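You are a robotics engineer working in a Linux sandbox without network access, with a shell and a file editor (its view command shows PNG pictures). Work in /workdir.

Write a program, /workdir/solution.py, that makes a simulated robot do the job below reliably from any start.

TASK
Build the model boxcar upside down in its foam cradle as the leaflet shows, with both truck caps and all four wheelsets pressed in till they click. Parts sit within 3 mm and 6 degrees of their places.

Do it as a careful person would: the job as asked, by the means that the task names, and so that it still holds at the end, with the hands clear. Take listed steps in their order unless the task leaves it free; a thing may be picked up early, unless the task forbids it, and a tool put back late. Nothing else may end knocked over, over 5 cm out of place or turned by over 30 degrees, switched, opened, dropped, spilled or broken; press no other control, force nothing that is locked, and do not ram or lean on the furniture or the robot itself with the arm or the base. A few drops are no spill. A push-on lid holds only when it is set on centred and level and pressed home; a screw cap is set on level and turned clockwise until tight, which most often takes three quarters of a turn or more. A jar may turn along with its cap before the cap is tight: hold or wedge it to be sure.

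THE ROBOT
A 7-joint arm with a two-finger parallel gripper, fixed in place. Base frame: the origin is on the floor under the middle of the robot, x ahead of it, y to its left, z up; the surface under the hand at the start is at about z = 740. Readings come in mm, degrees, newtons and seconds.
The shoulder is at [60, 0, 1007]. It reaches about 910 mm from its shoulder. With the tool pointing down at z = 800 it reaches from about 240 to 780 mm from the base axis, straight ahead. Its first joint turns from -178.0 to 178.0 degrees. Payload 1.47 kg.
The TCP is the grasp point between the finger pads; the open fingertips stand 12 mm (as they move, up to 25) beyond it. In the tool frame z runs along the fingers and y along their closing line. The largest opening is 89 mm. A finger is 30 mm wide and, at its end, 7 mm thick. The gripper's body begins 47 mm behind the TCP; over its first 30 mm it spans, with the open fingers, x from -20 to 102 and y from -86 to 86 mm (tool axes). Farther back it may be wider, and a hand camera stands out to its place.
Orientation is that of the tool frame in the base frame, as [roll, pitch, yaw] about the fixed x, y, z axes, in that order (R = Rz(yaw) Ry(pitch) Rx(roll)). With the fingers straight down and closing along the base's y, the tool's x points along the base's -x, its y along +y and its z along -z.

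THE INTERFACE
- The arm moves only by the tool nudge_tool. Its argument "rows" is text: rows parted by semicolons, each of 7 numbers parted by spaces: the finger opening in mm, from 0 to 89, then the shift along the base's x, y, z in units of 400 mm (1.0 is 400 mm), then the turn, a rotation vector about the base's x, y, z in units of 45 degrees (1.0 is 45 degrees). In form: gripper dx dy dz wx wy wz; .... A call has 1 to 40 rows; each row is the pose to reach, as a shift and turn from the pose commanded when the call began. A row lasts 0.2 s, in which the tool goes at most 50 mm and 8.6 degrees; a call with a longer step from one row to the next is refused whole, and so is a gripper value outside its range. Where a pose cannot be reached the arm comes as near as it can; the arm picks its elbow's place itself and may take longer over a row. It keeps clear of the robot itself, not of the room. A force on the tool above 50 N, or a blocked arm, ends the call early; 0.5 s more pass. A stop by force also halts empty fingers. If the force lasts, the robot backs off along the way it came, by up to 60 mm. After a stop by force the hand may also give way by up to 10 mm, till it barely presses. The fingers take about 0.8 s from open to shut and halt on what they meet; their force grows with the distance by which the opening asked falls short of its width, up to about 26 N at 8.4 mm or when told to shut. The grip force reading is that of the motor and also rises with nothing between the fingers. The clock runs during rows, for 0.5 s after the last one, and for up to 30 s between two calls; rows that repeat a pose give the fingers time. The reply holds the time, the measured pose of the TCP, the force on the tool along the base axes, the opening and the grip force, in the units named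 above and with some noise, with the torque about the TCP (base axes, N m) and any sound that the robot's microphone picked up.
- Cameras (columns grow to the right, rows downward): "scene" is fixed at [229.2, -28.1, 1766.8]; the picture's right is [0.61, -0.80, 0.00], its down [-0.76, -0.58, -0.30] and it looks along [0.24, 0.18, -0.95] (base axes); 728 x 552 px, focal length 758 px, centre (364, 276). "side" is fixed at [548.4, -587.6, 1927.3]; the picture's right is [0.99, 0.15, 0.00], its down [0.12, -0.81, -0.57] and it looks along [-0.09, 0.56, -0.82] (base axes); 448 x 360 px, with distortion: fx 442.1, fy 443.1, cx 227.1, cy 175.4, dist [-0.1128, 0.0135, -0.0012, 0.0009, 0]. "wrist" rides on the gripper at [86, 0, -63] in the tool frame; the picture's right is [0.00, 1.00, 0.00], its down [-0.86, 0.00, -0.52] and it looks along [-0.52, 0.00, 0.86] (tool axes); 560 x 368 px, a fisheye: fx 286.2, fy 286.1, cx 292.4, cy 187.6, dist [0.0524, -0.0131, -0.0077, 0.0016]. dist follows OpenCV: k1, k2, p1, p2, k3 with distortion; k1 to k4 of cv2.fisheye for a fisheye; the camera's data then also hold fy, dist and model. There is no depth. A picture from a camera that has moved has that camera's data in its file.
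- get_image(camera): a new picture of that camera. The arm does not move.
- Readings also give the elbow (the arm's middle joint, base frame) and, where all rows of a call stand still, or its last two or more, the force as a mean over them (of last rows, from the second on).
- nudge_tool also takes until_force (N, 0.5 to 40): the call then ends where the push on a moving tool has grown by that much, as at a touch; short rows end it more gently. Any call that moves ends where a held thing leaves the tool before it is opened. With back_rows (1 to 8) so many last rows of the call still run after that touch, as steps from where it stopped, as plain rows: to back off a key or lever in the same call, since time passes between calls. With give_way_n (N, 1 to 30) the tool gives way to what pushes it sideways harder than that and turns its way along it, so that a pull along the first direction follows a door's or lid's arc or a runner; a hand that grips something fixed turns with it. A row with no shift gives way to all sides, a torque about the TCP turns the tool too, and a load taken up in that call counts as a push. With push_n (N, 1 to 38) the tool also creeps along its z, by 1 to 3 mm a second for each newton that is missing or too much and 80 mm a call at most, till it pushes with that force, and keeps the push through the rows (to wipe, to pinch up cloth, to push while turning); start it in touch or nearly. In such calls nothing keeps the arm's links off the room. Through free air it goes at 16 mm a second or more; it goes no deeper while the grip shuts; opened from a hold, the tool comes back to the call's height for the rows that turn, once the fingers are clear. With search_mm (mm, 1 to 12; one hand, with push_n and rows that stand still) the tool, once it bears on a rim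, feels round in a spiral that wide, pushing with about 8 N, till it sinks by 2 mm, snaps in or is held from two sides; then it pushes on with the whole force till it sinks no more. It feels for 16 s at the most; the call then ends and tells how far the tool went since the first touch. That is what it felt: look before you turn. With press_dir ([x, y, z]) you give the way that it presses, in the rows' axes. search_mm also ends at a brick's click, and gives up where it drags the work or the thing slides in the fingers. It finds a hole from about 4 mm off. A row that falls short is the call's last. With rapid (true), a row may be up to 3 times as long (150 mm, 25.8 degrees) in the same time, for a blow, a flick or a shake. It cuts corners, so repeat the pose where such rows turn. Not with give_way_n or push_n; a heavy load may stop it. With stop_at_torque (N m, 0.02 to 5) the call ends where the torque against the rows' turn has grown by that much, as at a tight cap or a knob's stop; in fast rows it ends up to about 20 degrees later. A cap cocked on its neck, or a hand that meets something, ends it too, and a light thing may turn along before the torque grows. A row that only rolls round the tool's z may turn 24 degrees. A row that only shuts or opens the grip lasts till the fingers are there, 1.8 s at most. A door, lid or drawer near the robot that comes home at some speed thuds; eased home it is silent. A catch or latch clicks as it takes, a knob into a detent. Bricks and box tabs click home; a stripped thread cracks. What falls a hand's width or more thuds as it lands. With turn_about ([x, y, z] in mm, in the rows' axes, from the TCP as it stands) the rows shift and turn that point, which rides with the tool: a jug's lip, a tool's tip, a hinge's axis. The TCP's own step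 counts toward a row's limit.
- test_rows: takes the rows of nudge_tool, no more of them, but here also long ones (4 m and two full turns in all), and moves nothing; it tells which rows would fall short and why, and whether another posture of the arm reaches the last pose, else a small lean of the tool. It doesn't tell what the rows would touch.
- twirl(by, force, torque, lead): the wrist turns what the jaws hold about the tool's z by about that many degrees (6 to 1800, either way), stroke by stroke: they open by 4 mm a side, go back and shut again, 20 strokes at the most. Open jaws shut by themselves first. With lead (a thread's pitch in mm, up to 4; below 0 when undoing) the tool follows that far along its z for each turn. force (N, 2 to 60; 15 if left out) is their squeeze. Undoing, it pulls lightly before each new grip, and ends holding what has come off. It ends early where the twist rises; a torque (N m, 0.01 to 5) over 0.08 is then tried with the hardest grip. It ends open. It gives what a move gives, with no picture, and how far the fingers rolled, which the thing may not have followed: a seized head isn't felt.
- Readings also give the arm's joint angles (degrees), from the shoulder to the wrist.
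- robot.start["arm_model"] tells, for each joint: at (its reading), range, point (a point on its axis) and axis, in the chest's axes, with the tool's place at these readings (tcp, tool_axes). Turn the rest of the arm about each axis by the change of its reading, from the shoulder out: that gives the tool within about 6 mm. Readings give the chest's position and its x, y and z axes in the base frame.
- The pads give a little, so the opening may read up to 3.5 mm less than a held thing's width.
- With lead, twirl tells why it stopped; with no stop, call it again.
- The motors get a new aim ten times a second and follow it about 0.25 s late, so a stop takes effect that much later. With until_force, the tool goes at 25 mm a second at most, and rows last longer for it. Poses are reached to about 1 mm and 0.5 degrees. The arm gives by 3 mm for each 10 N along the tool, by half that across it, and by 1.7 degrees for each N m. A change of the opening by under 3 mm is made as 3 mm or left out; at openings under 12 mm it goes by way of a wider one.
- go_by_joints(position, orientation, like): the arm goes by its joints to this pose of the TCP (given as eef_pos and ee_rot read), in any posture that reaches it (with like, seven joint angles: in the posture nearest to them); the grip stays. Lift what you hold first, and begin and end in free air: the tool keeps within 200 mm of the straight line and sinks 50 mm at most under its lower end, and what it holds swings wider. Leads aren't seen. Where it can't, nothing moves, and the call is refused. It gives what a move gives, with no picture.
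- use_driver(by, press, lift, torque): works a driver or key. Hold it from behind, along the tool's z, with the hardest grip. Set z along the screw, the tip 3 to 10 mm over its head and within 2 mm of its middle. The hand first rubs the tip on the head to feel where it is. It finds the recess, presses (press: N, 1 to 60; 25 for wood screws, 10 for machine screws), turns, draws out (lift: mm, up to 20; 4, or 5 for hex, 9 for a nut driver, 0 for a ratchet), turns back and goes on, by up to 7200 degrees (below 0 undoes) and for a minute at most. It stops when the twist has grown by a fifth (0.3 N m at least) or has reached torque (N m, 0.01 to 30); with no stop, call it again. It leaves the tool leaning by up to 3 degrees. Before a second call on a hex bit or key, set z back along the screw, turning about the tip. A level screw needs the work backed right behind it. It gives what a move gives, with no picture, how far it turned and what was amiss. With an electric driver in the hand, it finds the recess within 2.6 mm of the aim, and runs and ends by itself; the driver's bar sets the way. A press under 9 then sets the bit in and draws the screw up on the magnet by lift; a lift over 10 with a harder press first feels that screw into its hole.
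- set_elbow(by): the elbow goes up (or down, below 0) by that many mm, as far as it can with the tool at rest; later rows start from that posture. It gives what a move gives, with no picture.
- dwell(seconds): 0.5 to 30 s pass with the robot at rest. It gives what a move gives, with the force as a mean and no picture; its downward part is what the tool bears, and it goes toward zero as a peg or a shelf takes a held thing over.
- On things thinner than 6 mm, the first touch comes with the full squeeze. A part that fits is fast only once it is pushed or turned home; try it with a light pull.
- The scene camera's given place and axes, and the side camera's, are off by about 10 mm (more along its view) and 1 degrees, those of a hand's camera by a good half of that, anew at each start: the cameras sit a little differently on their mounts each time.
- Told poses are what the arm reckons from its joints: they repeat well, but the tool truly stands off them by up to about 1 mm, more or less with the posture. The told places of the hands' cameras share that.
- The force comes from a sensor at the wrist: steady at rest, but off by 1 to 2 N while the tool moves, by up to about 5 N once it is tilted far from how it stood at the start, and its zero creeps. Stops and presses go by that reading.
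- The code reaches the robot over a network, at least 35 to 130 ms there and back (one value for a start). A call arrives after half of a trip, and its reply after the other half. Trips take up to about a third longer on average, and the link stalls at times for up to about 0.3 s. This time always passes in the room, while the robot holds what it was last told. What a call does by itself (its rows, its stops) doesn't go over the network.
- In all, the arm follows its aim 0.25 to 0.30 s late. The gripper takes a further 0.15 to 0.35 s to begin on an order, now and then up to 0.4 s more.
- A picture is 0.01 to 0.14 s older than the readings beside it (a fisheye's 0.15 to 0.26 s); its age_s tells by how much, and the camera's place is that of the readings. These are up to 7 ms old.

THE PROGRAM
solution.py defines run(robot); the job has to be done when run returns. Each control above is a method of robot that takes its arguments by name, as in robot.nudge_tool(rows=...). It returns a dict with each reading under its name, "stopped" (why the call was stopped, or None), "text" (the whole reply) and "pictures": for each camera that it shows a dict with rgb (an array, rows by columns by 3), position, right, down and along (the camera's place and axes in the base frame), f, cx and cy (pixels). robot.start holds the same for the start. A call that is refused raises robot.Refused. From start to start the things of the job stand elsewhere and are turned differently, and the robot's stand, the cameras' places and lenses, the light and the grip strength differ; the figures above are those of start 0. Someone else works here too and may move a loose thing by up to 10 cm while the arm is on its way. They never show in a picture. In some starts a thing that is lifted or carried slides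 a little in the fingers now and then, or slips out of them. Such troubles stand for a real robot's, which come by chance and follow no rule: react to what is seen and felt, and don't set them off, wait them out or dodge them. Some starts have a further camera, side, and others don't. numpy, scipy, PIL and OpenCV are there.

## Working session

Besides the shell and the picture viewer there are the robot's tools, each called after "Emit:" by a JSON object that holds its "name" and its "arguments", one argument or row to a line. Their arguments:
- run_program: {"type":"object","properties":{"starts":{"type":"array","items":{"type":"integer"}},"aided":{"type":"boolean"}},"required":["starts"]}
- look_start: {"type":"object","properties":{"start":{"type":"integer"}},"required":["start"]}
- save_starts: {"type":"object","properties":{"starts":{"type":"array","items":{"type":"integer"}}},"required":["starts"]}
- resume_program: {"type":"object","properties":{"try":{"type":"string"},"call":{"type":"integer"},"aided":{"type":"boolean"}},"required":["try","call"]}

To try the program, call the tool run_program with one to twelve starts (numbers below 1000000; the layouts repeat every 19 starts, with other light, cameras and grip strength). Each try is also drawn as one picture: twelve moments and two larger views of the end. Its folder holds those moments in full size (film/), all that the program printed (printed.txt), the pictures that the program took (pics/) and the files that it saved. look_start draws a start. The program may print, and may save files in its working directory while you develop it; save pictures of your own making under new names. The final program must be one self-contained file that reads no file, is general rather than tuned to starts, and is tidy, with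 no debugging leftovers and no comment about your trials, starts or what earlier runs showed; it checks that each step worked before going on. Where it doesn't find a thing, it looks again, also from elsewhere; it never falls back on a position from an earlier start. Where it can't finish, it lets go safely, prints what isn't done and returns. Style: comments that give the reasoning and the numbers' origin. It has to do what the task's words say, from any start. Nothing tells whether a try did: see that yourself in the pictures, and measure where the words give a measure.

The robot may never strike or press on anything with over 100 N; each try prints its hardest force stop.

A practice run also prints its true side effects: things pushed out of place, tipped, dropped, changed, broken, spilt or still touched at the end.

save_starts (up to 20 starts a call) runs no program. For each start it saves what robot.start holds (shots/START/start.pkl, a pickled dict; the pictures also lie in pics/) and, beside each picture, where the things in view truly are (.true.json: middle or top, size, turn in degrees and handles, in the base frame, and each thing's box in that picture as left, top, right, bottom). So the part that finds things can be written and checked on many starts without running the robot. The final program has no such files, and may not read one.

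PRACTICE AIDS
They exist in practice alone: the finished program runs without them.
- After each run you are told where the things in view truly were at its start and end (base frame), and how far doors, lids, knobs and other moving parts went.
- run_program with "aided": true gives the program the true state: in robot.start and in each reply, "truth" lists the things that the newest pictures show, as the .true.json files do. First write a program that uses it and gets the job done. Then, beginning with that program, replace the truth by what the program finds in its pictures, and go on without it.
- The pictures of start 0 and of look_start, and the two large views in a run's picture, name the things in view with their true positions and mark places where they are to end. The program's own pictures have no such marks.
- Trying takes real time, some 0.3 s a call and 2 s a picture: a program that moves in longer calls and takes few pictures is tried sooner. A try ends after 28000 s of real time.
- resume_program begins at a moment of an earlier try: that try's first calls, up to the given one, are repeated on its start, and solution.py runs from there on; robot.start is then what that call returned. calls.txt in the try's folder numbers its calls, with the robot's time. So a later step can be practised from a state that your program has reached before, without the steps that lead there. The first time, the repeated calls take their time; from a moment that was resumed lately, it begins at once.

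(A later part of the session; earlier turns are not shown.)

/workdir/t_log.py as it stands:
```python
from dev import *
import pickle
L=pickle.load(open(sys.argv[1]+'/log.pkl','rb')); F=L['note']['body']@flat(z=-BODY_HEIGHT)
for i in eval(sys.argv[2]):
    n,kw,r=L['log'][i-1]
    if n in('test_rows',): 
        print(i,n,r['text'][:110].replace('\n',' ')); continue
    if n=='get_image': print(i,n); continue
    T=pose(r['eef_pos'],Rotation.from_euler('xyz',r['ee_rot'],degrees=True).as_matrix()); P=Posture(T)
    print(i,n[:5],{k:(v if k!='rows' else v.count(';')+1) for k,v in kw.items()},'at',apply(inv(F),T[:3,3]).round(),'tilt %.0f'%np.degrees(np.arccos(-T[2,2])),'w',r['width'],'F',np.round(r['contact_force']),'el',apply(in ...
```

Emit:
{"name": "run_program", "arguments": {
  "starts": [376,377,378,379,380,381,382,383,384,385,386,387]
}}

```text
start 376: the program ran to its end; ended at 857 s after 479 calls; force stops 0; side effects: none; picture: runs/051_start376/film.png
truly, at the start (base frame, mm): steel weight middle [570.0, 407.0, 744.0], turned 17.0 degrees; underframe middle [425.0, 79.0, 746.0], turned -77.0 degrees; knuckle coupler middle [378.0, 410.0, 745.0], turned -1.0 degrees; truck frame middle [651.0, -243.0, 748.0], turned -1.0 degrees; knuckle coupler middle [385.0, 333.0, 745.0], turned 139.0 degrees; truck frame middle [601.0, -155.0, 748.0], turned 155.0 degrees; truck cap middle [459.0, 444.0, 745.0], turned 33.0 degrees; wheelset middle [506.0, -227.0, 750.0], turned 88.0 degrees; wheelset middle [378.0, -111.0, 750.0], turned -163.0 degrees; truck cap middle [401.0, 267.0, 745.0], turned 133.0 degrees; wheelset middle [512.0, -137.0, 750.0], turned 66.0 degrees; wheelset middle [392.0, -241.0, 750.0], turned -147.0 degrees
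truly, at the end (base frame, mm): steel weight middle [541.0, 91.0, 808.0], turned 90.0 degrees; underframe middle [541.0, 91.0, 810.0], turned -90.0 degrees; knuckle coupler middle [541.0, 189.0, 813.0], turned 90.0 degrees; truck frame middle [541.0, 170.0, 819.0], turned -88.0 degrees; knuckle coupler middle [541.0, -8.0, 813.0], turned -90.0 degrees; truck frame middle [541.0, 10.0, 819.0], turned 92.0 degrees; truck cap middle [541.0, 10.0, 822.0], turned 30.0 degrees; wheelset middle [541.0, 28.0, 822.0], turned 92.0 degrees; wheelset middle [542.0, -8.0, 822.0], turned -88.0 degrees; truck cap middle [541.0, 170.0, 822.0], turned 117.0 degrees; wheelset middle [540.0, 188.0, 822.0], turned 92.0 degrees; wheelset middle [541.0, 152.0, 822.0], turned -89.0 degrees; boxcar leaflet middle [668.0, 120.0, 885.0], turned -90.0 degrees; boxcar body middle [541.0, 90.0, 785.0], turned -90.0 degrees; wheelset holder middle [430.0, -160.0, 743.0], turned -90.0 degrees
The boxcar is built.
cpu 146 calls 479 pics 83

start 377: the program ran to its end; ended at 938 s after 520 calls; force stops 0; side effects: none; picture: runs/051_start377/film.png
truly, at the start (base frame, mm): steel weight middle [388.0, 266.0, 744.0], turned -167.0 degrees; underframe middle [480.0, 103.0, 746.0], turned -39.0 degrees; knuckle coupler middle [323.0, 402.0, 745.0], turned 80.0 degrees; truck frame middle [728.0, 29.0, 748.0], turned -66.0 degrees; knuckle coupler middle [358.0, 520.0, 745.0], turned 86.0 degrees; truck frame middle [860.0, 71.0, 748.0], turned -90.0 degrees; truck cap middle [217.0, 336.0, 745.0], turned 172.0 degrees; wheelset middle [619.0, -77.0, 750.0], turned -135.0 degrees; wheelset middle [717.0, -200.0, 750.0], turned -20.0 degrees; truck cap middle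 [449.0, 220.0, 745.0], turned 151.0 degrees; wheelset middle [790.0, -90.0, 750.0], turned 139.0 degrees; wheelset middle [764.0, -156.0, 750.0], turned -97.0 degrees; wheelset holder middle [665.0, -56.0, 743.0], turned -45.0 degrees; boxcar body middle [566.0, 198.0, 785.0], turned -45.0 degrees
truly, at the end (base frame, mm): steel weight middle [567.0, 198.0, 808.0], turned -45.0 degrees; underframe middle [567.0, 198.0, 810.0], turned -45.0 degrees; knuckle coupler middle [497.0, 268.0, 813.0], turned 135.0 degrees; truck frame middle [510.0, 255.0, 819.0], turned -45.0 degrees; knuckle coupler middle [637.0, 129.0, 813.0], turned -44.0 degrees; truck frame middle [623.0, 141.0, 819.0], turned 135.0 degrees; truck cap middle [510.0, 255.0, 822.0], turned -171.0 degrees; wheelset middle [523.0, 242.0, 822.0], turned -46.0 degrees; wheelset middle [610.0, 154.0, 822.0], turned -45.0 degrees; truck cap middle [623.0, 141.0, 822.0], turned -138.0 degrees; wheelset middle [498.0, 268.0, 822.0], turned 135.0 degrees; wheelset middle [636.0, 129.0, 822.0], turned -45.0 degrees; boxcar leaflet middle [670.0, 277.0, 885.0], turned -46.0 degrees; boxcar body middle [567.0, 198.0, 785.0], turned -45.0 degrees; wheelset holder middle [665.0, -56.0, 743.0], turned -45.0 degrees
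The boxcar is built.
cpu 153 calls 520 pics 85

start 378: the program ran to its end; ended at 924 s after 521 calls; force stops 0; side effects: none; picture: runs/051_start378/film.png
truly, at the start (base frame, mm): steel weight middle [311.0, 474.0, 744.0], turned 59.0 degrees; underframe middle [379.0, 181.0, 746.0], turned 133.0 degrees; knuckle coupler middle [266.0, 293.0, 745.0], turned 86.0 degrees; truck frame middle [739.0, 95.0, 748.0], turned -27.0 degrees; knuckle coupler middle [416.0, 39.0, 745.0], turned 143.0 degrees; truck frame middle [657.0, 39.0, 748.0], turned -43.0 degrees; truck cap middle [179.0, 300.0, 745.0], turned -83.0 degrees; wheelset middle [686.0, -160.0, 750.0], turned -2.0 degrees; wheelset middle [603.0, -148.0, 750.0], turned -87.0 degrees; truck cap middle [331.0, 138.0, 745.0], turned 15.0 degrees; wheelset middle [831.0, 43.0, 750.0], turned -100.0 degrees; wheelset middle [799.0, -42.0, 750.0], turned -165.0 degrees; hinge middle [183.0, 658.0, 1101.0], turned -37.0 degrees; coach bolt middle [-6.0, 579.0, 1109.0], turned -18.0 degrees
truly, at the end (base frame, mm): steel weight middle [496.0, 199.0, 808.0], turned 135.0 degrees; underframe middle [496.0, 198.0, 810.0], turned 135.0 degrees; knuckle coupler middle [565.0, 128.0, 813.0], turned -46.0 degrees; truck frame middle [553.0, 142.0, 819.0], turned -47.0 degrees; knuckle coupler middle [427.0, 268.0, 813.0], turned 135.0 degrees; truck frame middle [439.0, 255.0, 819.0], turned 135.0 degrees; truck cap middle [553.0, 142.0, 822.0], turned -136.0 degrees; wheelset middle [427.0, 268.0, 822.0], turned 135.0 degrees; wheelset middle [452.0, 242.0, 822.0], turned -45.0 degrees; truck cap middle [440.0, 255.0, 822.0], turned 22.0 degrees; wheelset middle [540.0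, 155.0, 822.0], turned -47.0 degrees; wheelset middle [565.0, 129.0, 822.0], turned 133.0 degrees; boxcar leaflet middle [578.0, 306.0, 885.0], turned -45.0 degrees; boxcar body middle [496.0, 198.0, 785.0], turned -45.0 degrees; wheelset holder middle [594.0, -56.0, 743.0], turned -45.0 degrees
The boxcar is built.
cpu 155 calls 521 pics 87

start 379: the program ran to its end; ended at 885 s after 463 calls; force stops 0; side effects: none; picture: runs/051_start379/film.png
truly, at the start (base frame, mm): steel weight middle [271.0, 543.0, 744.0], turned 51.0 degrees; underframe middle [353.0, 301.0, 746.0], turned 129.0 degrees; knuckle coupler middle [346.0, 461.0, 745.0], turned -19.0 degrees; truck frame middle [652.0, 144.0, 748.0], turned 113.0 degrees; knuckle coupler middle [330.0, 412.0, 745.0], turned -51.0 degrees; truck frame middle [806.0, 112.0, 748.0], turned 177.0 degrees; truck cap middle [269.0, 421.0, 745.0], turned 79.0 degrees; wheelset middle [719.0, 188.0, 750.0], turned -8.0 degrees; wheelset middle [540.0, 181.0, 751.0], turned 103.0 degrees; truck cap middle [395.0, 499.0, 745.0], turned 63.0 degrees; wheelset middle [596.0, 217.0, 750.0], turned 176.0 degrees; wheelset middle [473.0, 169.0, 750.0], turned -151.0 degrees; coach bolt middle [-6.0, 720.0, 1109.0], turned -18.0 degrees; hinge middle [183.0, 799.0, 1101.0], turned -37.0 degrees
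truly, at the end (base frame, mm): steel weight middle [496.0, 340.0, 808.0], turned 135.0 degrees; underframe middle [496.0, 340.0, 810.0], turned 135.0 degrees; knuckle coupler middle [426.0, 410.0, 813.0], turned 135.0 degrees; truck frame middle [439.0, 396.0, 819.0], turned 135.0 degrees; knuckle coupler middle [566.0, 271.0, 813.0], turned -45.0 degrees; truck frame middle [552.0, 284.0, 819.0], turned 135.0 degrees; truck cap middle [439.0, 397.0, 822.0], turned 66.0 degrees; wheelset middle [539.0, 296.0, 822.0], turned -45.0 degrees; wheelset middle [426.0, 409.0, 822.0], turned -44.0 degrees; truck cap middle [552.0, 284.0, 822.0], turned 25.0 degrees; wheelset middle [565.0, 271.0, 822.0], turned 134.0 degrees; wheelset middle [452.0, 384.0, 822.0], turned -45.0 degrees; boxcar leaflet middle [589.0, 438.0, 885.0], turned -45.0 degrees; boxcar body middle [496.0, 340.0, 785.0], turned -45.0 degrees; wheelset holder middle [594.0, 85.0, 743.0], turned -45.0 degrees
The boxcar is built.
cpu 145 calls 463 pics 72

start 380: the program ran to its end; ended at 967 s after 524 calls; force stops 0; side effects: none; picture: runs/051_start380/film.png
truly, at the start (base frame, mm): steel weight middle [290.0, 265.0, 744.0], turned 55.0 degrees; underframe middle [389.0, 155.0, 746.0], turned -44.0 degrees; knuckle coupler middle [296.0, 353.0, 745.0], turned 63.0 degrees; truck frame middle [711.0, 74.0, 748.0], turned -12.0 degrees; knuckle coupler middle [243.0, 385.0, 745.0], turned 44.0 degrees; truck frame middle [472.0, -42.0, 748.0], turned -61.0 degrees; truck cap middle [416.0, 206.0, 745.0], turned 50.0 degrees; wheelset middle [803.0, 37.0, 750.0], turned 28.0 degrees; wheelset middle [610.0, 55.0, 750.0], turned -15.0 degrees; truck cap middle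 [347.0, 441.0, 745.0], turned -160.0 degrees; wheelset middle [677.0, -59.0, 750.0], turned 41.0 degrees; wheelset middle [566.0, -132.0, 750.0], turned -158.0 degrees; wheelset holder middle [594.0, -57.0, 743.0], turned -45.0 degrees; boxcar body middle [495.0, 198.0, 785.0], turned -45.0 degrees; stone abutment middle [753.0, -187.0, 770.0], turned -45.0 degrees; track signal middle [732.0, -258.0, 781.0], turned -135.0 degrees
truly, at the end (base frame, mm): steel weight middle [496.0, 198.0, 808.0], turned 135.0 degrees; underframe middle [496.0, 199.0, 810.0], turned -45.0 degrees; knuckle coupler middle [565.0, 129.0, 813.0], turned -45.0 degrees; truck frame middle [553.0, 142.0, 819.0], turned -45.0 degrees; knuckle coupler middle [426.0, 268.0, 813.0], turned 136.0 degrees; truck frame middle [439.0, 255.0, 819.0], turned -45.0 degrees; truck cap middle [440.0, 255.0, 823.0], turned -38.0 degrees; wheelset middle [566.0, 129.0, 822.0], turned -45.0 degrees; wheelset middle [540.0, 154.0, 822.0], turned -45.0 degrees; truck cap middle [552.0, 142.0, 822.0], turned 140.0 degrees; wheelset middle [452.0, 242.0, 822.0], turned 135.0 degrees; wheelset middle [426.0, 268.0, 822.0], turned -45.0 degrees; boxcar leaflet middle [569.0, 304.0, 885.0], turned -44.0 degrees; boxcar body middle [496.0, 198.0, 785.0], turned -45.0 degrees; wheelset holder middle [594.0, -57.0, 743.0], turned -45.0 degrees
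The boxcar is built.
cpu 153 calls 524 pics 84

start 381: the program ran to its end; ended at 899 s after 491 calls; force stops 0; side effects: none; picture: runs/051_start381/film.png
truly, at the start (base frame, mm): steel weight middle [318.0, 576.0, 744.0], turned -127.0 degrees; underframe middle [291.0, 287.0, 746.0], turned 162.0 degrees; knuckle coupler middle [69.0, 479.0, 745.0], turned 9.0 degrees; truck frame middle [567.0, 172.0, 748.0], turned 101.0 degrees; knuckle coupler middle [193.0, 568.0, 745.0], turned 155.0 degrees; truck frame middle [431.0, 74.0, 748.0], turned 124.0 degrees; truck cap middle [85.0, 424.0, 745.0], turned -176.0 degrees; wheelset middle [380.0, 136.0, 750.0], turned 16.0 degrees; wheelset middle [543.0, -9.0, 750.0], turned 58.0 degrees; truck cap middle [117.0, 626.0, 745.0], turned -66.0 degrees; wheelset middle [620.0, 54.0, 750.0], turned -150.0 degrees; wheelset middle [517.0, 222.0, 750.0], turned 131.0 degrees; coach bolt middle [-112.0, 756.0, 1109.0], turned -18.0 degrees; hinge middle [77.0, 835.0, 1101.0], turned -37.0 degrees
truly, at the end (base frame, mm): steel weight middle [389.0, 375.0, 808.0], turned -45.0 degrees; underframe middle [389.0, 375.0, 810.0], turned 135.0 degrees; knuckle coupler middle [320.0, 445.0, 813.0], turned 134.0 degrees; truck frame middle [333.0, 432.0, 819.0], turned 135.0 degrees; knuckle coupler middle [458.0, 305.0, 813.0], turned -46.0 degrees; truck frame middle [445.0, 318.0, 819.0], turned 135.0 degrees; truck cap middle [333.0, 432.0, 822.0], turned 154.0 degrees; wheelset middle [320.0, 444.0, 822.0], turned 135.0 degrees; wheelset middle [345.0, 419.0, 822.0], turned 135.0 degrees; truck cap middle [445.0, 318.0, 822.0], turned -106.0 degrees; wheelset middle [458.0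, 306.0, 822.0], turned -45.0 degrees; wheelset middle [432.0, 331.0, 822.0], turned 135.0 degrees; boxcar body middle [389.0, 375.0, 785.0], turned -45.0 degrees; boxcar leaflet middle [542.0, 414.0, 885.0], turned -45.0 degrees; wheelset holder middle [488.0, 120.0, 743.0], turned -45.0 degrees
LOST steel weight 64
The boxcar is built.
cpu 148 calls 491 pics 79

start 382: the program ran to its end; ended at 853 s after 483 calls; force stops 0; side effects: none; picture: runs/051_start382/film.png
truly, at the start (base frame, mm): steel weight middle [343.0, 503.0, 744.0], turned 165.0 degrees; underframe middle [276.0, 288.0, 746.0], turned -50.0 degrees; knuckle coupler middle [270.0, 466.0, 745.0], turned -154.0 degrees; truck frame middle [762.0, 106.0, 748.0], turned 103.0 degrees; knuckle coupler middle [171.0, 419.0, 745.0], turned -136.0 degrees; truck frame middle [748.0, -17.0, 748.0], turned 86.0 degrees; truck cap middle [183.0, 284.0, 745.0], turned 168.0 degrees; wheelset middle [508.0, 19.0, 752.0], turned 90.0 degrees; wheelset middle [454.0, 60.0, 750.0], turned -149.0 degrees; truck cap middle [128.0, 358.0, 745.0], turned -30.0 degrees; wheelset middle [514.0, -56.0, 752.0], turned -31.0 degrees; wheelset middle [601.0, 17.0, 750.0], turned -169.0 degrees; boxcar body middle [460.0, 233.0, 785.0], turned -45.0 degrees; boxcar leaflet middle [574.0, 306.0, 885.0], turned -47.0 degrees; hinge middle [148.0, 693.0, 1101.0], turned -37.0 degrees
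truly, at the end (base frame, mm): steel weight middle [461.0, 234.0, 808.0], turned 135.0 degrees; underframe middle [460.0, 234.0, 810.0], turned -45.0 degrees; knuckle coupler middle [530.0, 165.0, 813.0], turned -44.0 degrees; truck frame middle [517.0, 177.0, 819.0], turned 134.0 degrees; knuckle coupler middle [391.0, 303.0, 813.0], turned 135.0 degrees; truck frame middle [404.0, 291.0, 819.0], turned 135.0 degrees; truck cap middle [404.0, 291.0, 822.0], turned 145.0 degrees; wheelset middle [416.0, 278.0, 822.0], turned 135.0 degrees; wheelset middle [391.0, 303.0, 822.0], turned -45.0 degrees; truck cap middle [517.0, 177.0, 822.0], turned -89.0 degrees; wheelset middle [504.0, 190.0, 822.0], turned -45.0 degrees; wheelset middle [529.0, 164.0, 822.0], turned 134.0 degrees; boxcar leaflet middle [574.0, 306.0, 885.0], turned -47.0 degrees; boxcar body middle [460.0, 234.0, 785.0], turned -45.0 degrees; wheelset holder middle [570.0, -52.0, 743.0], turned -47.0 degrees
The boxcar is built.
cpu 145 calls 483 pics 80

start 383: the program ran to its end; ended at 1057 s after 554 calls; force stops 0; side effects: none; picture: runs/051_start383/film.png
truly, at the start (base frame, mm): steel weight middle [416.0, 544.0, 744.0], turned -109.0 degrees; underframe middle [422.0, 193.0, 746.0], turned 138.0 degrees; knuckle coupler middle [317.0, 438.0, 745.0], turned 170.0 degrees; truck frame middle [557.0, 177.0, 748.0], turned 132.0 degrees; knuckle coupler middle [434.0, 295.0, 745.0], turned 97.0 degrees; truck frame middle [739.0, 75.0, 748.0], turned -105.0 degrees; truck cap middle [194.0, 471.0, 745.0], turned 114.0 degrees; wheelset middle [655.0, -80.0, 750.0], turned 140.0 degrees; wheelset middle [786.0, 197.0, 750.0], turned -39.0 degrees; truck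 cap middle [392.0, 455.0, 745.0], turned -31.0 degrees; wheelset middle [745.0, -36.0, 750.0], turned 68.0 degrees; wheelset middle [880.0, 111.0, 750.0], turned 32.0 degrees; coach bolt middle [29.0, 685.0, 1109.0], turned -18.0 degrees; hinge middle [218.0, 764.0, 1101.0], turned -37.0 degrees
truly, at the end (base frame, mm): steel weight middle [531.0, 304.0, 808.0], turned 135.0 degrees; underframe middle [531.0, 305.0, 810.0], turned 135.0 degrees; knuckle coupler middle [462.0, 375.0, 813.0], turned 134.0 degrees; truck frame middle [587.0, 248.0, 819.0], turned 135.0 degrees; knuckle coupler middle [601.0, 235.0, 813.0], turned -46.0 degrees; truck frame middle [474.0, 361.0, 819.0], turned -47.0 degrees; truck cap middle [588.0, 248.0, 822.0], turned 113.0 degrees; wheelset middle [487.0, 348.0, 822.0], turned -47.0 degrees; wheelset middle [575.0, 260.0, 822.0], turned -45.0 degrees; truck cap middle [475.0, 361.0, 822.0], turned -46.0 degrees; wheelset middle [462.0, 374.0, 822.0], turned 133.0 degrees; wheelset middle [600.0, 235.0, 822.0], turned 135.0 degrees; boxcar leaflet middle [627.0, 396.0, 885.0], turned -45.0 degrees; boxcar body middle [531.0, 305.0, 785.0], turned -45.0 degrees; wheelset holder middle [629.0, 50.0, 743.0], turned -45.0 degrees
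The boxcar is built.
cpu 181 calls 554 pics 88

start 384: the program ran to its end; ended at 896 s after 490 calls; force stops 0; side effects: none; picture: runs/051_start384/film.png
truly, at the start (base frame, mm): steel weight middle [240.0, 423.0, 744.0], turned -42.0 degrees; underframe middle [375.0, 251.0, 746.0], turned -52.0 degrees; knuckle coupler middle [347.0, 184.0, 745.0], turned 148.0 degrees; truck frame middle [759.0, -90.0, 748.0], turned 43.0 degrees; knuckle coupler middle [362.0, 391.0, 745.0], turned 115.0 degrees; truck frame middle [547.0, -43.0, 748.0], turned -149.0 degrees; truck cap middle [282.0, 462.0, 745.0], turned -96.0 degrees; wheelset middle [509.0, 98.0, 750.0], turned 77.0 degrees; wheelset middle [485.0, 31.0, 750.0], turned 77.0 degrees; truck cap middle [374.0, 487.0, 745.0], turned -47.0 degrees; wheelset middle [716.0, -155.0, 750.0], turned 125.0 degrees; wheelset middle [789.0, 121.0, 750.0], turned -173.0 degrees; boxcar body middle [530.0, 233.0, 785.0], turned -45.0 degrees; wheelset holder middle [629.0, -21.0, 743.0], turned -45.0 degrees; boxcar leaflet middle [630.0, 334.0, 885.0], turned -45.0 degrees
truly, at the end (base frame, mm): steel weight middle [532.0, 234.0, 808.0], turned -45.0 degrees; underframe middle [531.0, 234.0, 810.0], turned -45.0 degrees; knuckle coupler middle [462.0, 303.0, 813.0], turned 135.0 degrees; truck frame middle [588.0, 178.0, 819.0], turned -43.0 degrees; knuckle coupler middle [601.0, 164.0, 813.0], turned -46.0 degrees; truck frame middle [474.0, 290.0, 819.0], turned -45.0 degrees; truck cap middle [588.0, 177.0, 822.0], turned -121.0 degrees; wheelset middle [575.0, 190.0, 822.0], turned 137.0 degrees; wheelset middle [487.0, 277.0, 822.0], turned 134.0 degrees; truck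 cap middle [475.0, 290.0, 822.0], turned -72.0 degrees; wheelset middle [462.0, 303.0, 822.0], turned 135.0 degrees; wheelset middle [601.0, 165.0, 822.0], turned 136.0 degrees; boxcar leaflet middle [630.0, 334.0, 885.0], turned -45.0 degrees; boxcar body middle [531.0, 234.0, 785.0], turned -45.0 degrees; wheelset holder middle [629.0, -21.0, 743.0], turned -45.0 degrees
The boxcar is built.
cpu 160 calls 490 pics 78

start 385: the program ran to its end; ended at 798 s after 457 calls; force stops 0; side effects: none; picture: runs/051_start385/film.png
truly, at the start (base frame, mm): steel weight middle [597.0, 409.0, 744.0], turned -87.0 degrees; underframe middle [372.0, 210.0, 746.0], turned 78.0 degrees; knuckle coupler middle [425.0, 54.0, 745.0], turned 131.0 degrees; truck frame middle [635.0, -291.0, 748.0], turned 101.0 degrees; knuckle coupler middle [457.0, 135.0, 745.0], turned -121.0 degrees; truck frame middle [534.0, -162.0, 748.0], turned 113.0 degrees; truck cap middle [419.0, 368.0, 745.0], turned -22.0 degrees; wheelset middle [421.0, -154.0, 752.0], turned -102.0 degrees; wheelset middle [368.0, -64.0, 750.0], turned 39.0 degrees; truck cap middle [405.0, 430.0, 745.0], turned 174.0 degrees; wheelset middle [519.0, -283.0, 750.0], turned 98.0 degrees; wheelset middle [668.0, -201.0, 750.0], turned 44.0 degrees; boxcar body middle [540.0, 90.0, 785.0], turned -90.0 degrees; boxcar leaflet middle [664.0, 62.0, 885.0], turned -89.0 degrees; wheelset holder middle [438.0, -157.0, 743.0], turned -89.0 degrees
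truly, at the end (base frame, mm): steel weight middle [541.0, 90.0, 808.0], turned -90.0 degrees; underframe middle [541.0, 90.0, 810.0], turned 90.0 degrees; knuckle coupler middle [541.0, -9.0, 813.0], turned -90.0 degrees; truck frame middle [541.0, 10.0, 819.0], turned 88.0 degrees; knuckle coupler middle [541.0, 188.0, 813.0], turned 89.0 degrees; truck frame middle [541.0, 170.0, 819.0], turned 88.0 degrees; truck cap middle [541.0, 170.0, 822.0], turned -55.0 degrees; wheelset middle [541.0, 188.0, 822.0], turned -92.0 degrees; wheelset middle [540.0, 152.0, 822.0], turned 88.0 degrees; truck cap middle [541.0, 10.0, 822.0], turned 159.0 degrees; wheelset middle [541.0, 28.0, 822.0], turned 88.0 degrees; wheelset middle [540.0, -8.0, 822.0], turned 88.0 degrees; boxcar leaflet middle [664.0, 62.0, 885.0], turned -89.0 degrees; boxcar body middle [541.0, 90.0, 785.0], turned -90.0 degrees; wheelset holder middle [438.0, -157.0, 743.0], turned -89.0 degrees
LOST wheelset 327
The boxcar is built.
cpu 134 calls 457 pics 78

start 386: the program ran to its end; ended at 810 s after 437 calls; force stops 0; side effects: none; picture: runs/051_start386/film.png
truly, at the start (base frame, mm): steel weight middle [296.0, 554.0, 744.0], turned -89.0 degrees; underframe middle [274.0, 224.0, 746.0], turned 136.0 degrees; knuckle coupler middle [322.0, 262.0, 745.0], turned -51.0 degrees; truck frame middle [697.0, -10.0, 748.0], turned -45.0 degrees; knuckle coupler middle [235.0, 422.0, 745.0], turned -156.0 degrees; truck frame middle [556.0, 138.0, 748.0], turned 168.0 degrees; truck cap middle [154.0, 474.0, 745.0], turned -157.0 degrees; wheelset middle [686.0, 107.0, 750.0], turned 0.0 degrees; wheelset middle [595.0, -19.0, 750.0], turned 111.0 degrees;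 truck cap middle [386.0, 61.0, 745.0], turned 55.0 degrees; wheelset middle [482.0, -40.0, 750.0], turned 107.0 degrees; wheelset middle [416.0, 118.0, 752.0], turned -129.0 degrees; boxcar leaflet middle [516.0, 367.0, 885.0], turned -44.0 degrees; boxcar body middle [424.0, 269.0, 785.0], turned -45.0 degrees; wheelset holder middle [477.0, 65.0, 743.0], turned -45.0 degrees
truly, at the end (base frame, mm): steel weight middle [425.0, 269.0, 808.0], turned 135.0 degrees; underframe middle [425.0, 270.0, 810.0], turned 135.0 degrees; knuckle coupler middle [495.0, 200.0, 813.0], turned -44.0 degrees; truck frame middle [482.0, 213.0, 819.0], turned 137.0 degrees; knuckle coupler middle [355.0, 339.0, 813.0], turned 135.0 degrees; truck frame middle [368.0, 326.0, 819.0], turned -47.0 degrees; truck cap middle [482.0, 213.0, 822.0], turned 139.0 degrees; wheelset middle [468.0, 225.0, 822.0], turned -43.0 degrees; wheelset middle [381.0, 313.0, 822.0], turned 133.0 degrees; truck cap middle [368.0, 326.0, 822.0], turned 84.0 degrees; wheelset middle [356.0, 339.0, 822.0], turned 134.0 degrees; wheelset middle [495.0, 201.0, 822.0], turned -43.0 degrees; boxcar leaflet middle [516.0, 367.0, 885.0], turned -44.0 degrees; boxcar body middle [425.0, 269.0, 785.0], turned -45.0 degrees; wheelset holder middle [477.0, 65.0, 743.0], turned -45.0 degrees
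The boxcar is built.
cpu 141 calls 437 pics 70

start 387: the program ran to its end; ended at 861 s after 466 calls; force stops 0; side effects: none; picture: runs/051_start387/film.png
truly, at the start (base frame, mm): steel weight middle [320.0, 397.0, 744.0], turned 142.0 degrees; underframe middle [438.0, 110.0, 746.0], turned 138.0 degrees; knuckle coupler middle [318.0, 226.0, 745.0], turned 26.0 degrees; truck frame middle [643.0, 10.0, 748.0], turned 59.0 degrees; knuckle coupler middle [282.0, 310.0, 745.0], turned -57.0 degrees; truck frame middle [867.0, 38.0, 748.0], turned 157.0 degrees; truck cap middle [231.0, 198.0, 745.0], turned -161.0 degrees; wheelset middle [431.0, 10.0, 750.0], turned 96.0 degrees; wheelset middle [726.0, -44.0, 750.0], turned -101.0 degrees; truck cap middle [393.0, 324.0, 745.0], turned -1.0 degrees; wheelset middle [763.0, -4.0, 750.0], turned 31.0 degrees; wheelset middle [585.0, -150.0, 750.0], turned -136.0 degrees; boxcar leaflet middle [611.0, 263.0, 885.0], turned -44.0 degrees; boxcar body middle [530.0, 163.0, 785.0], turned -45.0 degrees; wheelset holder middle [629.0, -92.0, 743.0], turned -45.0 degrees
truly, at the end (base frame, mm): steel weight middle [532.0, 163.0, 808.0], turned 135.0 degrees; underframe middle [531.0, 163.0, 810.0], turned 135.0 degrees; knuckle coupler middle [601.0, 93.0, 813.0], turned -45.0 degrees; truck frame middle [475.0, 220.0, 819.0], turned 135.0 degrees; knuckle coupler middle [462.0, 233.0, 813.0], turned 135.0 degrees; truck frame middle [588.0, 107.0, 819.0], turned 135.0 degrees; truck cap middle [475.0, 220.0, 822.0], turned -176.0 degrees; wheelset middle [488.0, 207.0, 822.0], turned 135.0 degrees; wheelset middle [462.0, 232.0, 822.0], turned -45.0 degrees; truck cap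 middle [588.0, 106.0, 822.0], turned 58.0 degrees; wheelset middle [601.0, 94.0, 822.0], turned -45.0 degrees; wheelset middle [575.0, 119.0, 822.0], turned -45.0 degrees; boxcar leaflet middle [611.0, 263.0, 885.0], turned -44.0 degrees; boxcar body middle [531.0, 163.0, 785.0], turned -45.0 degrees; wheelset holder middle [629.0, -92.0, 743.0], turned -45.0 degrees
The boxcar is built.
cpu 161 calls 466 pics 79
```

```bash
cd /workdir && grep -E "cap" runs/051_start380/dev.txt | cut -c1-170; cat t_odd.sh; for r in runs/051_*; do echo "$r: $(grep -cE 'no fitting' $r/dev.txt) nofit, $(grep -c 'bed down' $r/dev.txt) bed, $(grep -c 'give up' $r/dev.txt) giveup, $(grep -c LOST $r/dev.txt) lost, $(grep -c ' drag ' $r/dev.txt) drag; couplers: $(grep 'sunk coupler' $r/dev.txt | awk '{printf "%s ",$NF}') caps: $(grep 'press truck cap' $r/dev.txt | awk '{printf "%s/%s/%s ",$9,$10,$NF}')"; done
```

```text
244 approach truck cap w14 turn 270 tilt 0 slide 9 skew 0 moved [-0.18  0.27  0.01  0.    0.    0.  ] agree 0.81 True
258 sunk truck cap at the left end 1.23
264 check truck cap at the left end slack [ 0.65 -0.17 -0.15 -0.07] body 0.92 truck [(0.4, 0.83)] [ 0.27  0.22  1.51 -0.03  0.31  0.  ] 0.94
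269 press truck cap at the left end 1.7 5.0 ['snap'] 1.6
274 approach truck cap w14 turn 225 tilt -12 slide 0 skew 0 moved [-0.35  0.19 -0.   -0.   -0.   -4.8 ] agree 0.52 True
278 search truck cap [-277.04   67.34] [0.93]
282 approach truck cap w14 turn 225 tilt -12 slide 0 skew 0 moved [-0.16 -0.34 -0.   -0.   -0.    4.43] agree 0.56 True
295 approach truck cap w14 turn 60 tilt 0 slide 0 skew 0 moved [ 0.09  0.1  -0.   -0.    0.    5.72] agree 0.78 True
309 sunk truck cap at the right end 1.91
315 check truck cap at the right end slack [ 1.14  0.01 -0.01 -0.05] body 0.91 truck [(0.2, 0.71)] [ 0.29 -0.17  1.26 -0.05  0.24 -0.  ] 0.9
323 press truck cap at the right end 1.7 9.5 ['snap'] 0.5
#!/bin/bash
# the unusual lines of some tries
for r in "$@"; do echo == $r; grep -v "measure\|off \[\|final\|things\|search.*\[\]$" runs/$r/dev.txt | grep -v "down False\|shut\|press\|check" | grep -v "approach.*slide -\?[05] skew 0.*True$" | awk '!($2=="sunk" && $NF<2.2)' | sed 's/moved \[.*\]//; s/  */ /g' | cut -c1-110 | head -${N:-26}; done
runs/051_start376: 0 nofit, 0 bed, 0 giveup, 0 lost, 0 drag; couplers: 1.0 0.9  caps: 2.2/9.5/0.6 2.1/9.5/0.5 
runs/051_start377: 0 nofit, 0 bed, 0 giveup, 0 lost, 0 drag; couplers: 14.52 0.6 0.58  caps: 2.0/9.5/0.8 1.9/11.0/0.5 
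runs/051_start378: 0 nofit, 0 bed, 0 giveup, 0 lost, 0 drag; couplers: 15.08 15.78 15.09 0.29 15.11 1.27  caps: 2.2/9.5/0.7 2.1/11.0/0.8 
runs/051_start379: 0 nofit, 0 bed, 0 giveup, 0 lost, 0 drag; couplers: 0.53 0.84  caps: 2.2/11.0/0.8 2.2/11.0/0.8 
runs/051_start380: 0 nofit, 0 bed, 0 giveup, 0 lost, 0 drag; couplers: 15.09 0.79 2.44  caps: 1.7/5.0/1.6 1.7/9.5/0.5 
runs/051_start381: 0 nofit, 0 bed, 0 giveup, 1 lost, 0 drag; couplers: 14.61 0.41 1.12  caps: 2.0/9.5/0.4 2.1/9.5/0.5 
runs/051_start382: 0 nofit, 0 bed, 0 giveup, 0 lost, 0 drag; couplers: 14.39 4.24 15.36 1.46  caps: 1.9/11.0/0.5 1.8/11.0/0.5 
runs/051_start383: 0 nofit, 0 bed, 0 giveup, 0 lost, 1 drag; couplers: 15.2 1.88 0.85  caps: 1.7/9.5/0.4 1.8/8.0/0.6 
runs/051_start384: 0 nofit, 0 bed, 0 giveup, 0 lost, 0 drag; couplers: 0.56 3.68  caps: 1.9/11.0/0.6 1.6/11.0/0.6 
runs/051_start385: 0 nofit, 0 bed, 0 giveup, 1 lost, 0 drag; couplers: 0.89 1.13  caps: 1.8/9.5/0.6 2.0/11.0/0.6 
runs/051_start386: 0 nofit, 0 bed, 0 giveup, 0 lost, 0 drag; couplers: 2.43 1.36  caps: 2.0/8.0/0.9 2.2/8.0/0.8 
runs/051_start387: 0 nofit, 0 bed, 0 giveup, 0 lost, 0 drag; couplers: 1.39 0.96  caps: 1.8/11.0/0.5 1.6/11.0/0.3 
```

```bash
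cd /workdir && python t_log.py runs/051_start380 "range(256,271)" | sed 's/el \[.*J \[[^]]*\]//' | cut -c1-220; grep -h "press truck cap" runs/0{39,41,43,48,51}*/dev.txt | awk '{print $10, ($NF>1.1?"high":"ok")}' | sort | uniq -c
```

```text
256 nudge {'rows': 2} at [-88.  -1. 115.] tilt 0 w 14.0 F [ 0.  0. -0.]   
257 get_image
258 nudge {'rows': 12, 'until_force': 2.0} at [-89.  -1. 107.] tilt 0 w 14.0 F [ 0.  0. -0.]   
259 nudge {'rows': 3} at [-89.  -1. 107.] tilt 0 w 22.0 F [ 0.  0. -0.]   
260 nudge {'rows': 6} at [-88.  -1. 132.] tilt 0 w 22.0 F [ 0. -0. -0.]   
261 test_rows every row is in reach
262 nudge {'rows': 3} at [-80.   0. 141.] tilt 0 w 22.0 F [ 0.  0. -0.]   
263 nudge {'rows': 3} at [-80.   0. 141.] tilt 0 w 70.0 F [ 0.  0. -0.]   
264 get_image
265 test_rows every row is in reach
266 nudge {'rows': 3} at [-80.   0. 141.] tilt 0 w 0.0 F [ 0. -0. -0.]   
267 nudge {'rows': 3} at [-80.  -0. 125.] tilt 0 w 0.0 F [ 0. -0. -0.]   
268 nudge {'rows': 36, 'until_force': 2.0} at [-80.   0. 113.] tilt 0 w 0.0 F [0. 0. 1.]  stopped in row 26: the force on the tool changed by as much as was asked; the commanded po snap
269 nudge {'rows': 4, 'push_n': np.float64(5.0)} at [-80.   0. 113.] tilt 0 w 0.0 F [ 0. -0.  5.]   
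270 nudge {'rows': 10} at [-80.   0. 142.] tilt 0 w 0.0 F [ 0.  0. -0.]   
     38 11.0 ok
      2 5.0 high
      1 8.0 high
      8 8.0 ok
     49 9.5 ok
```

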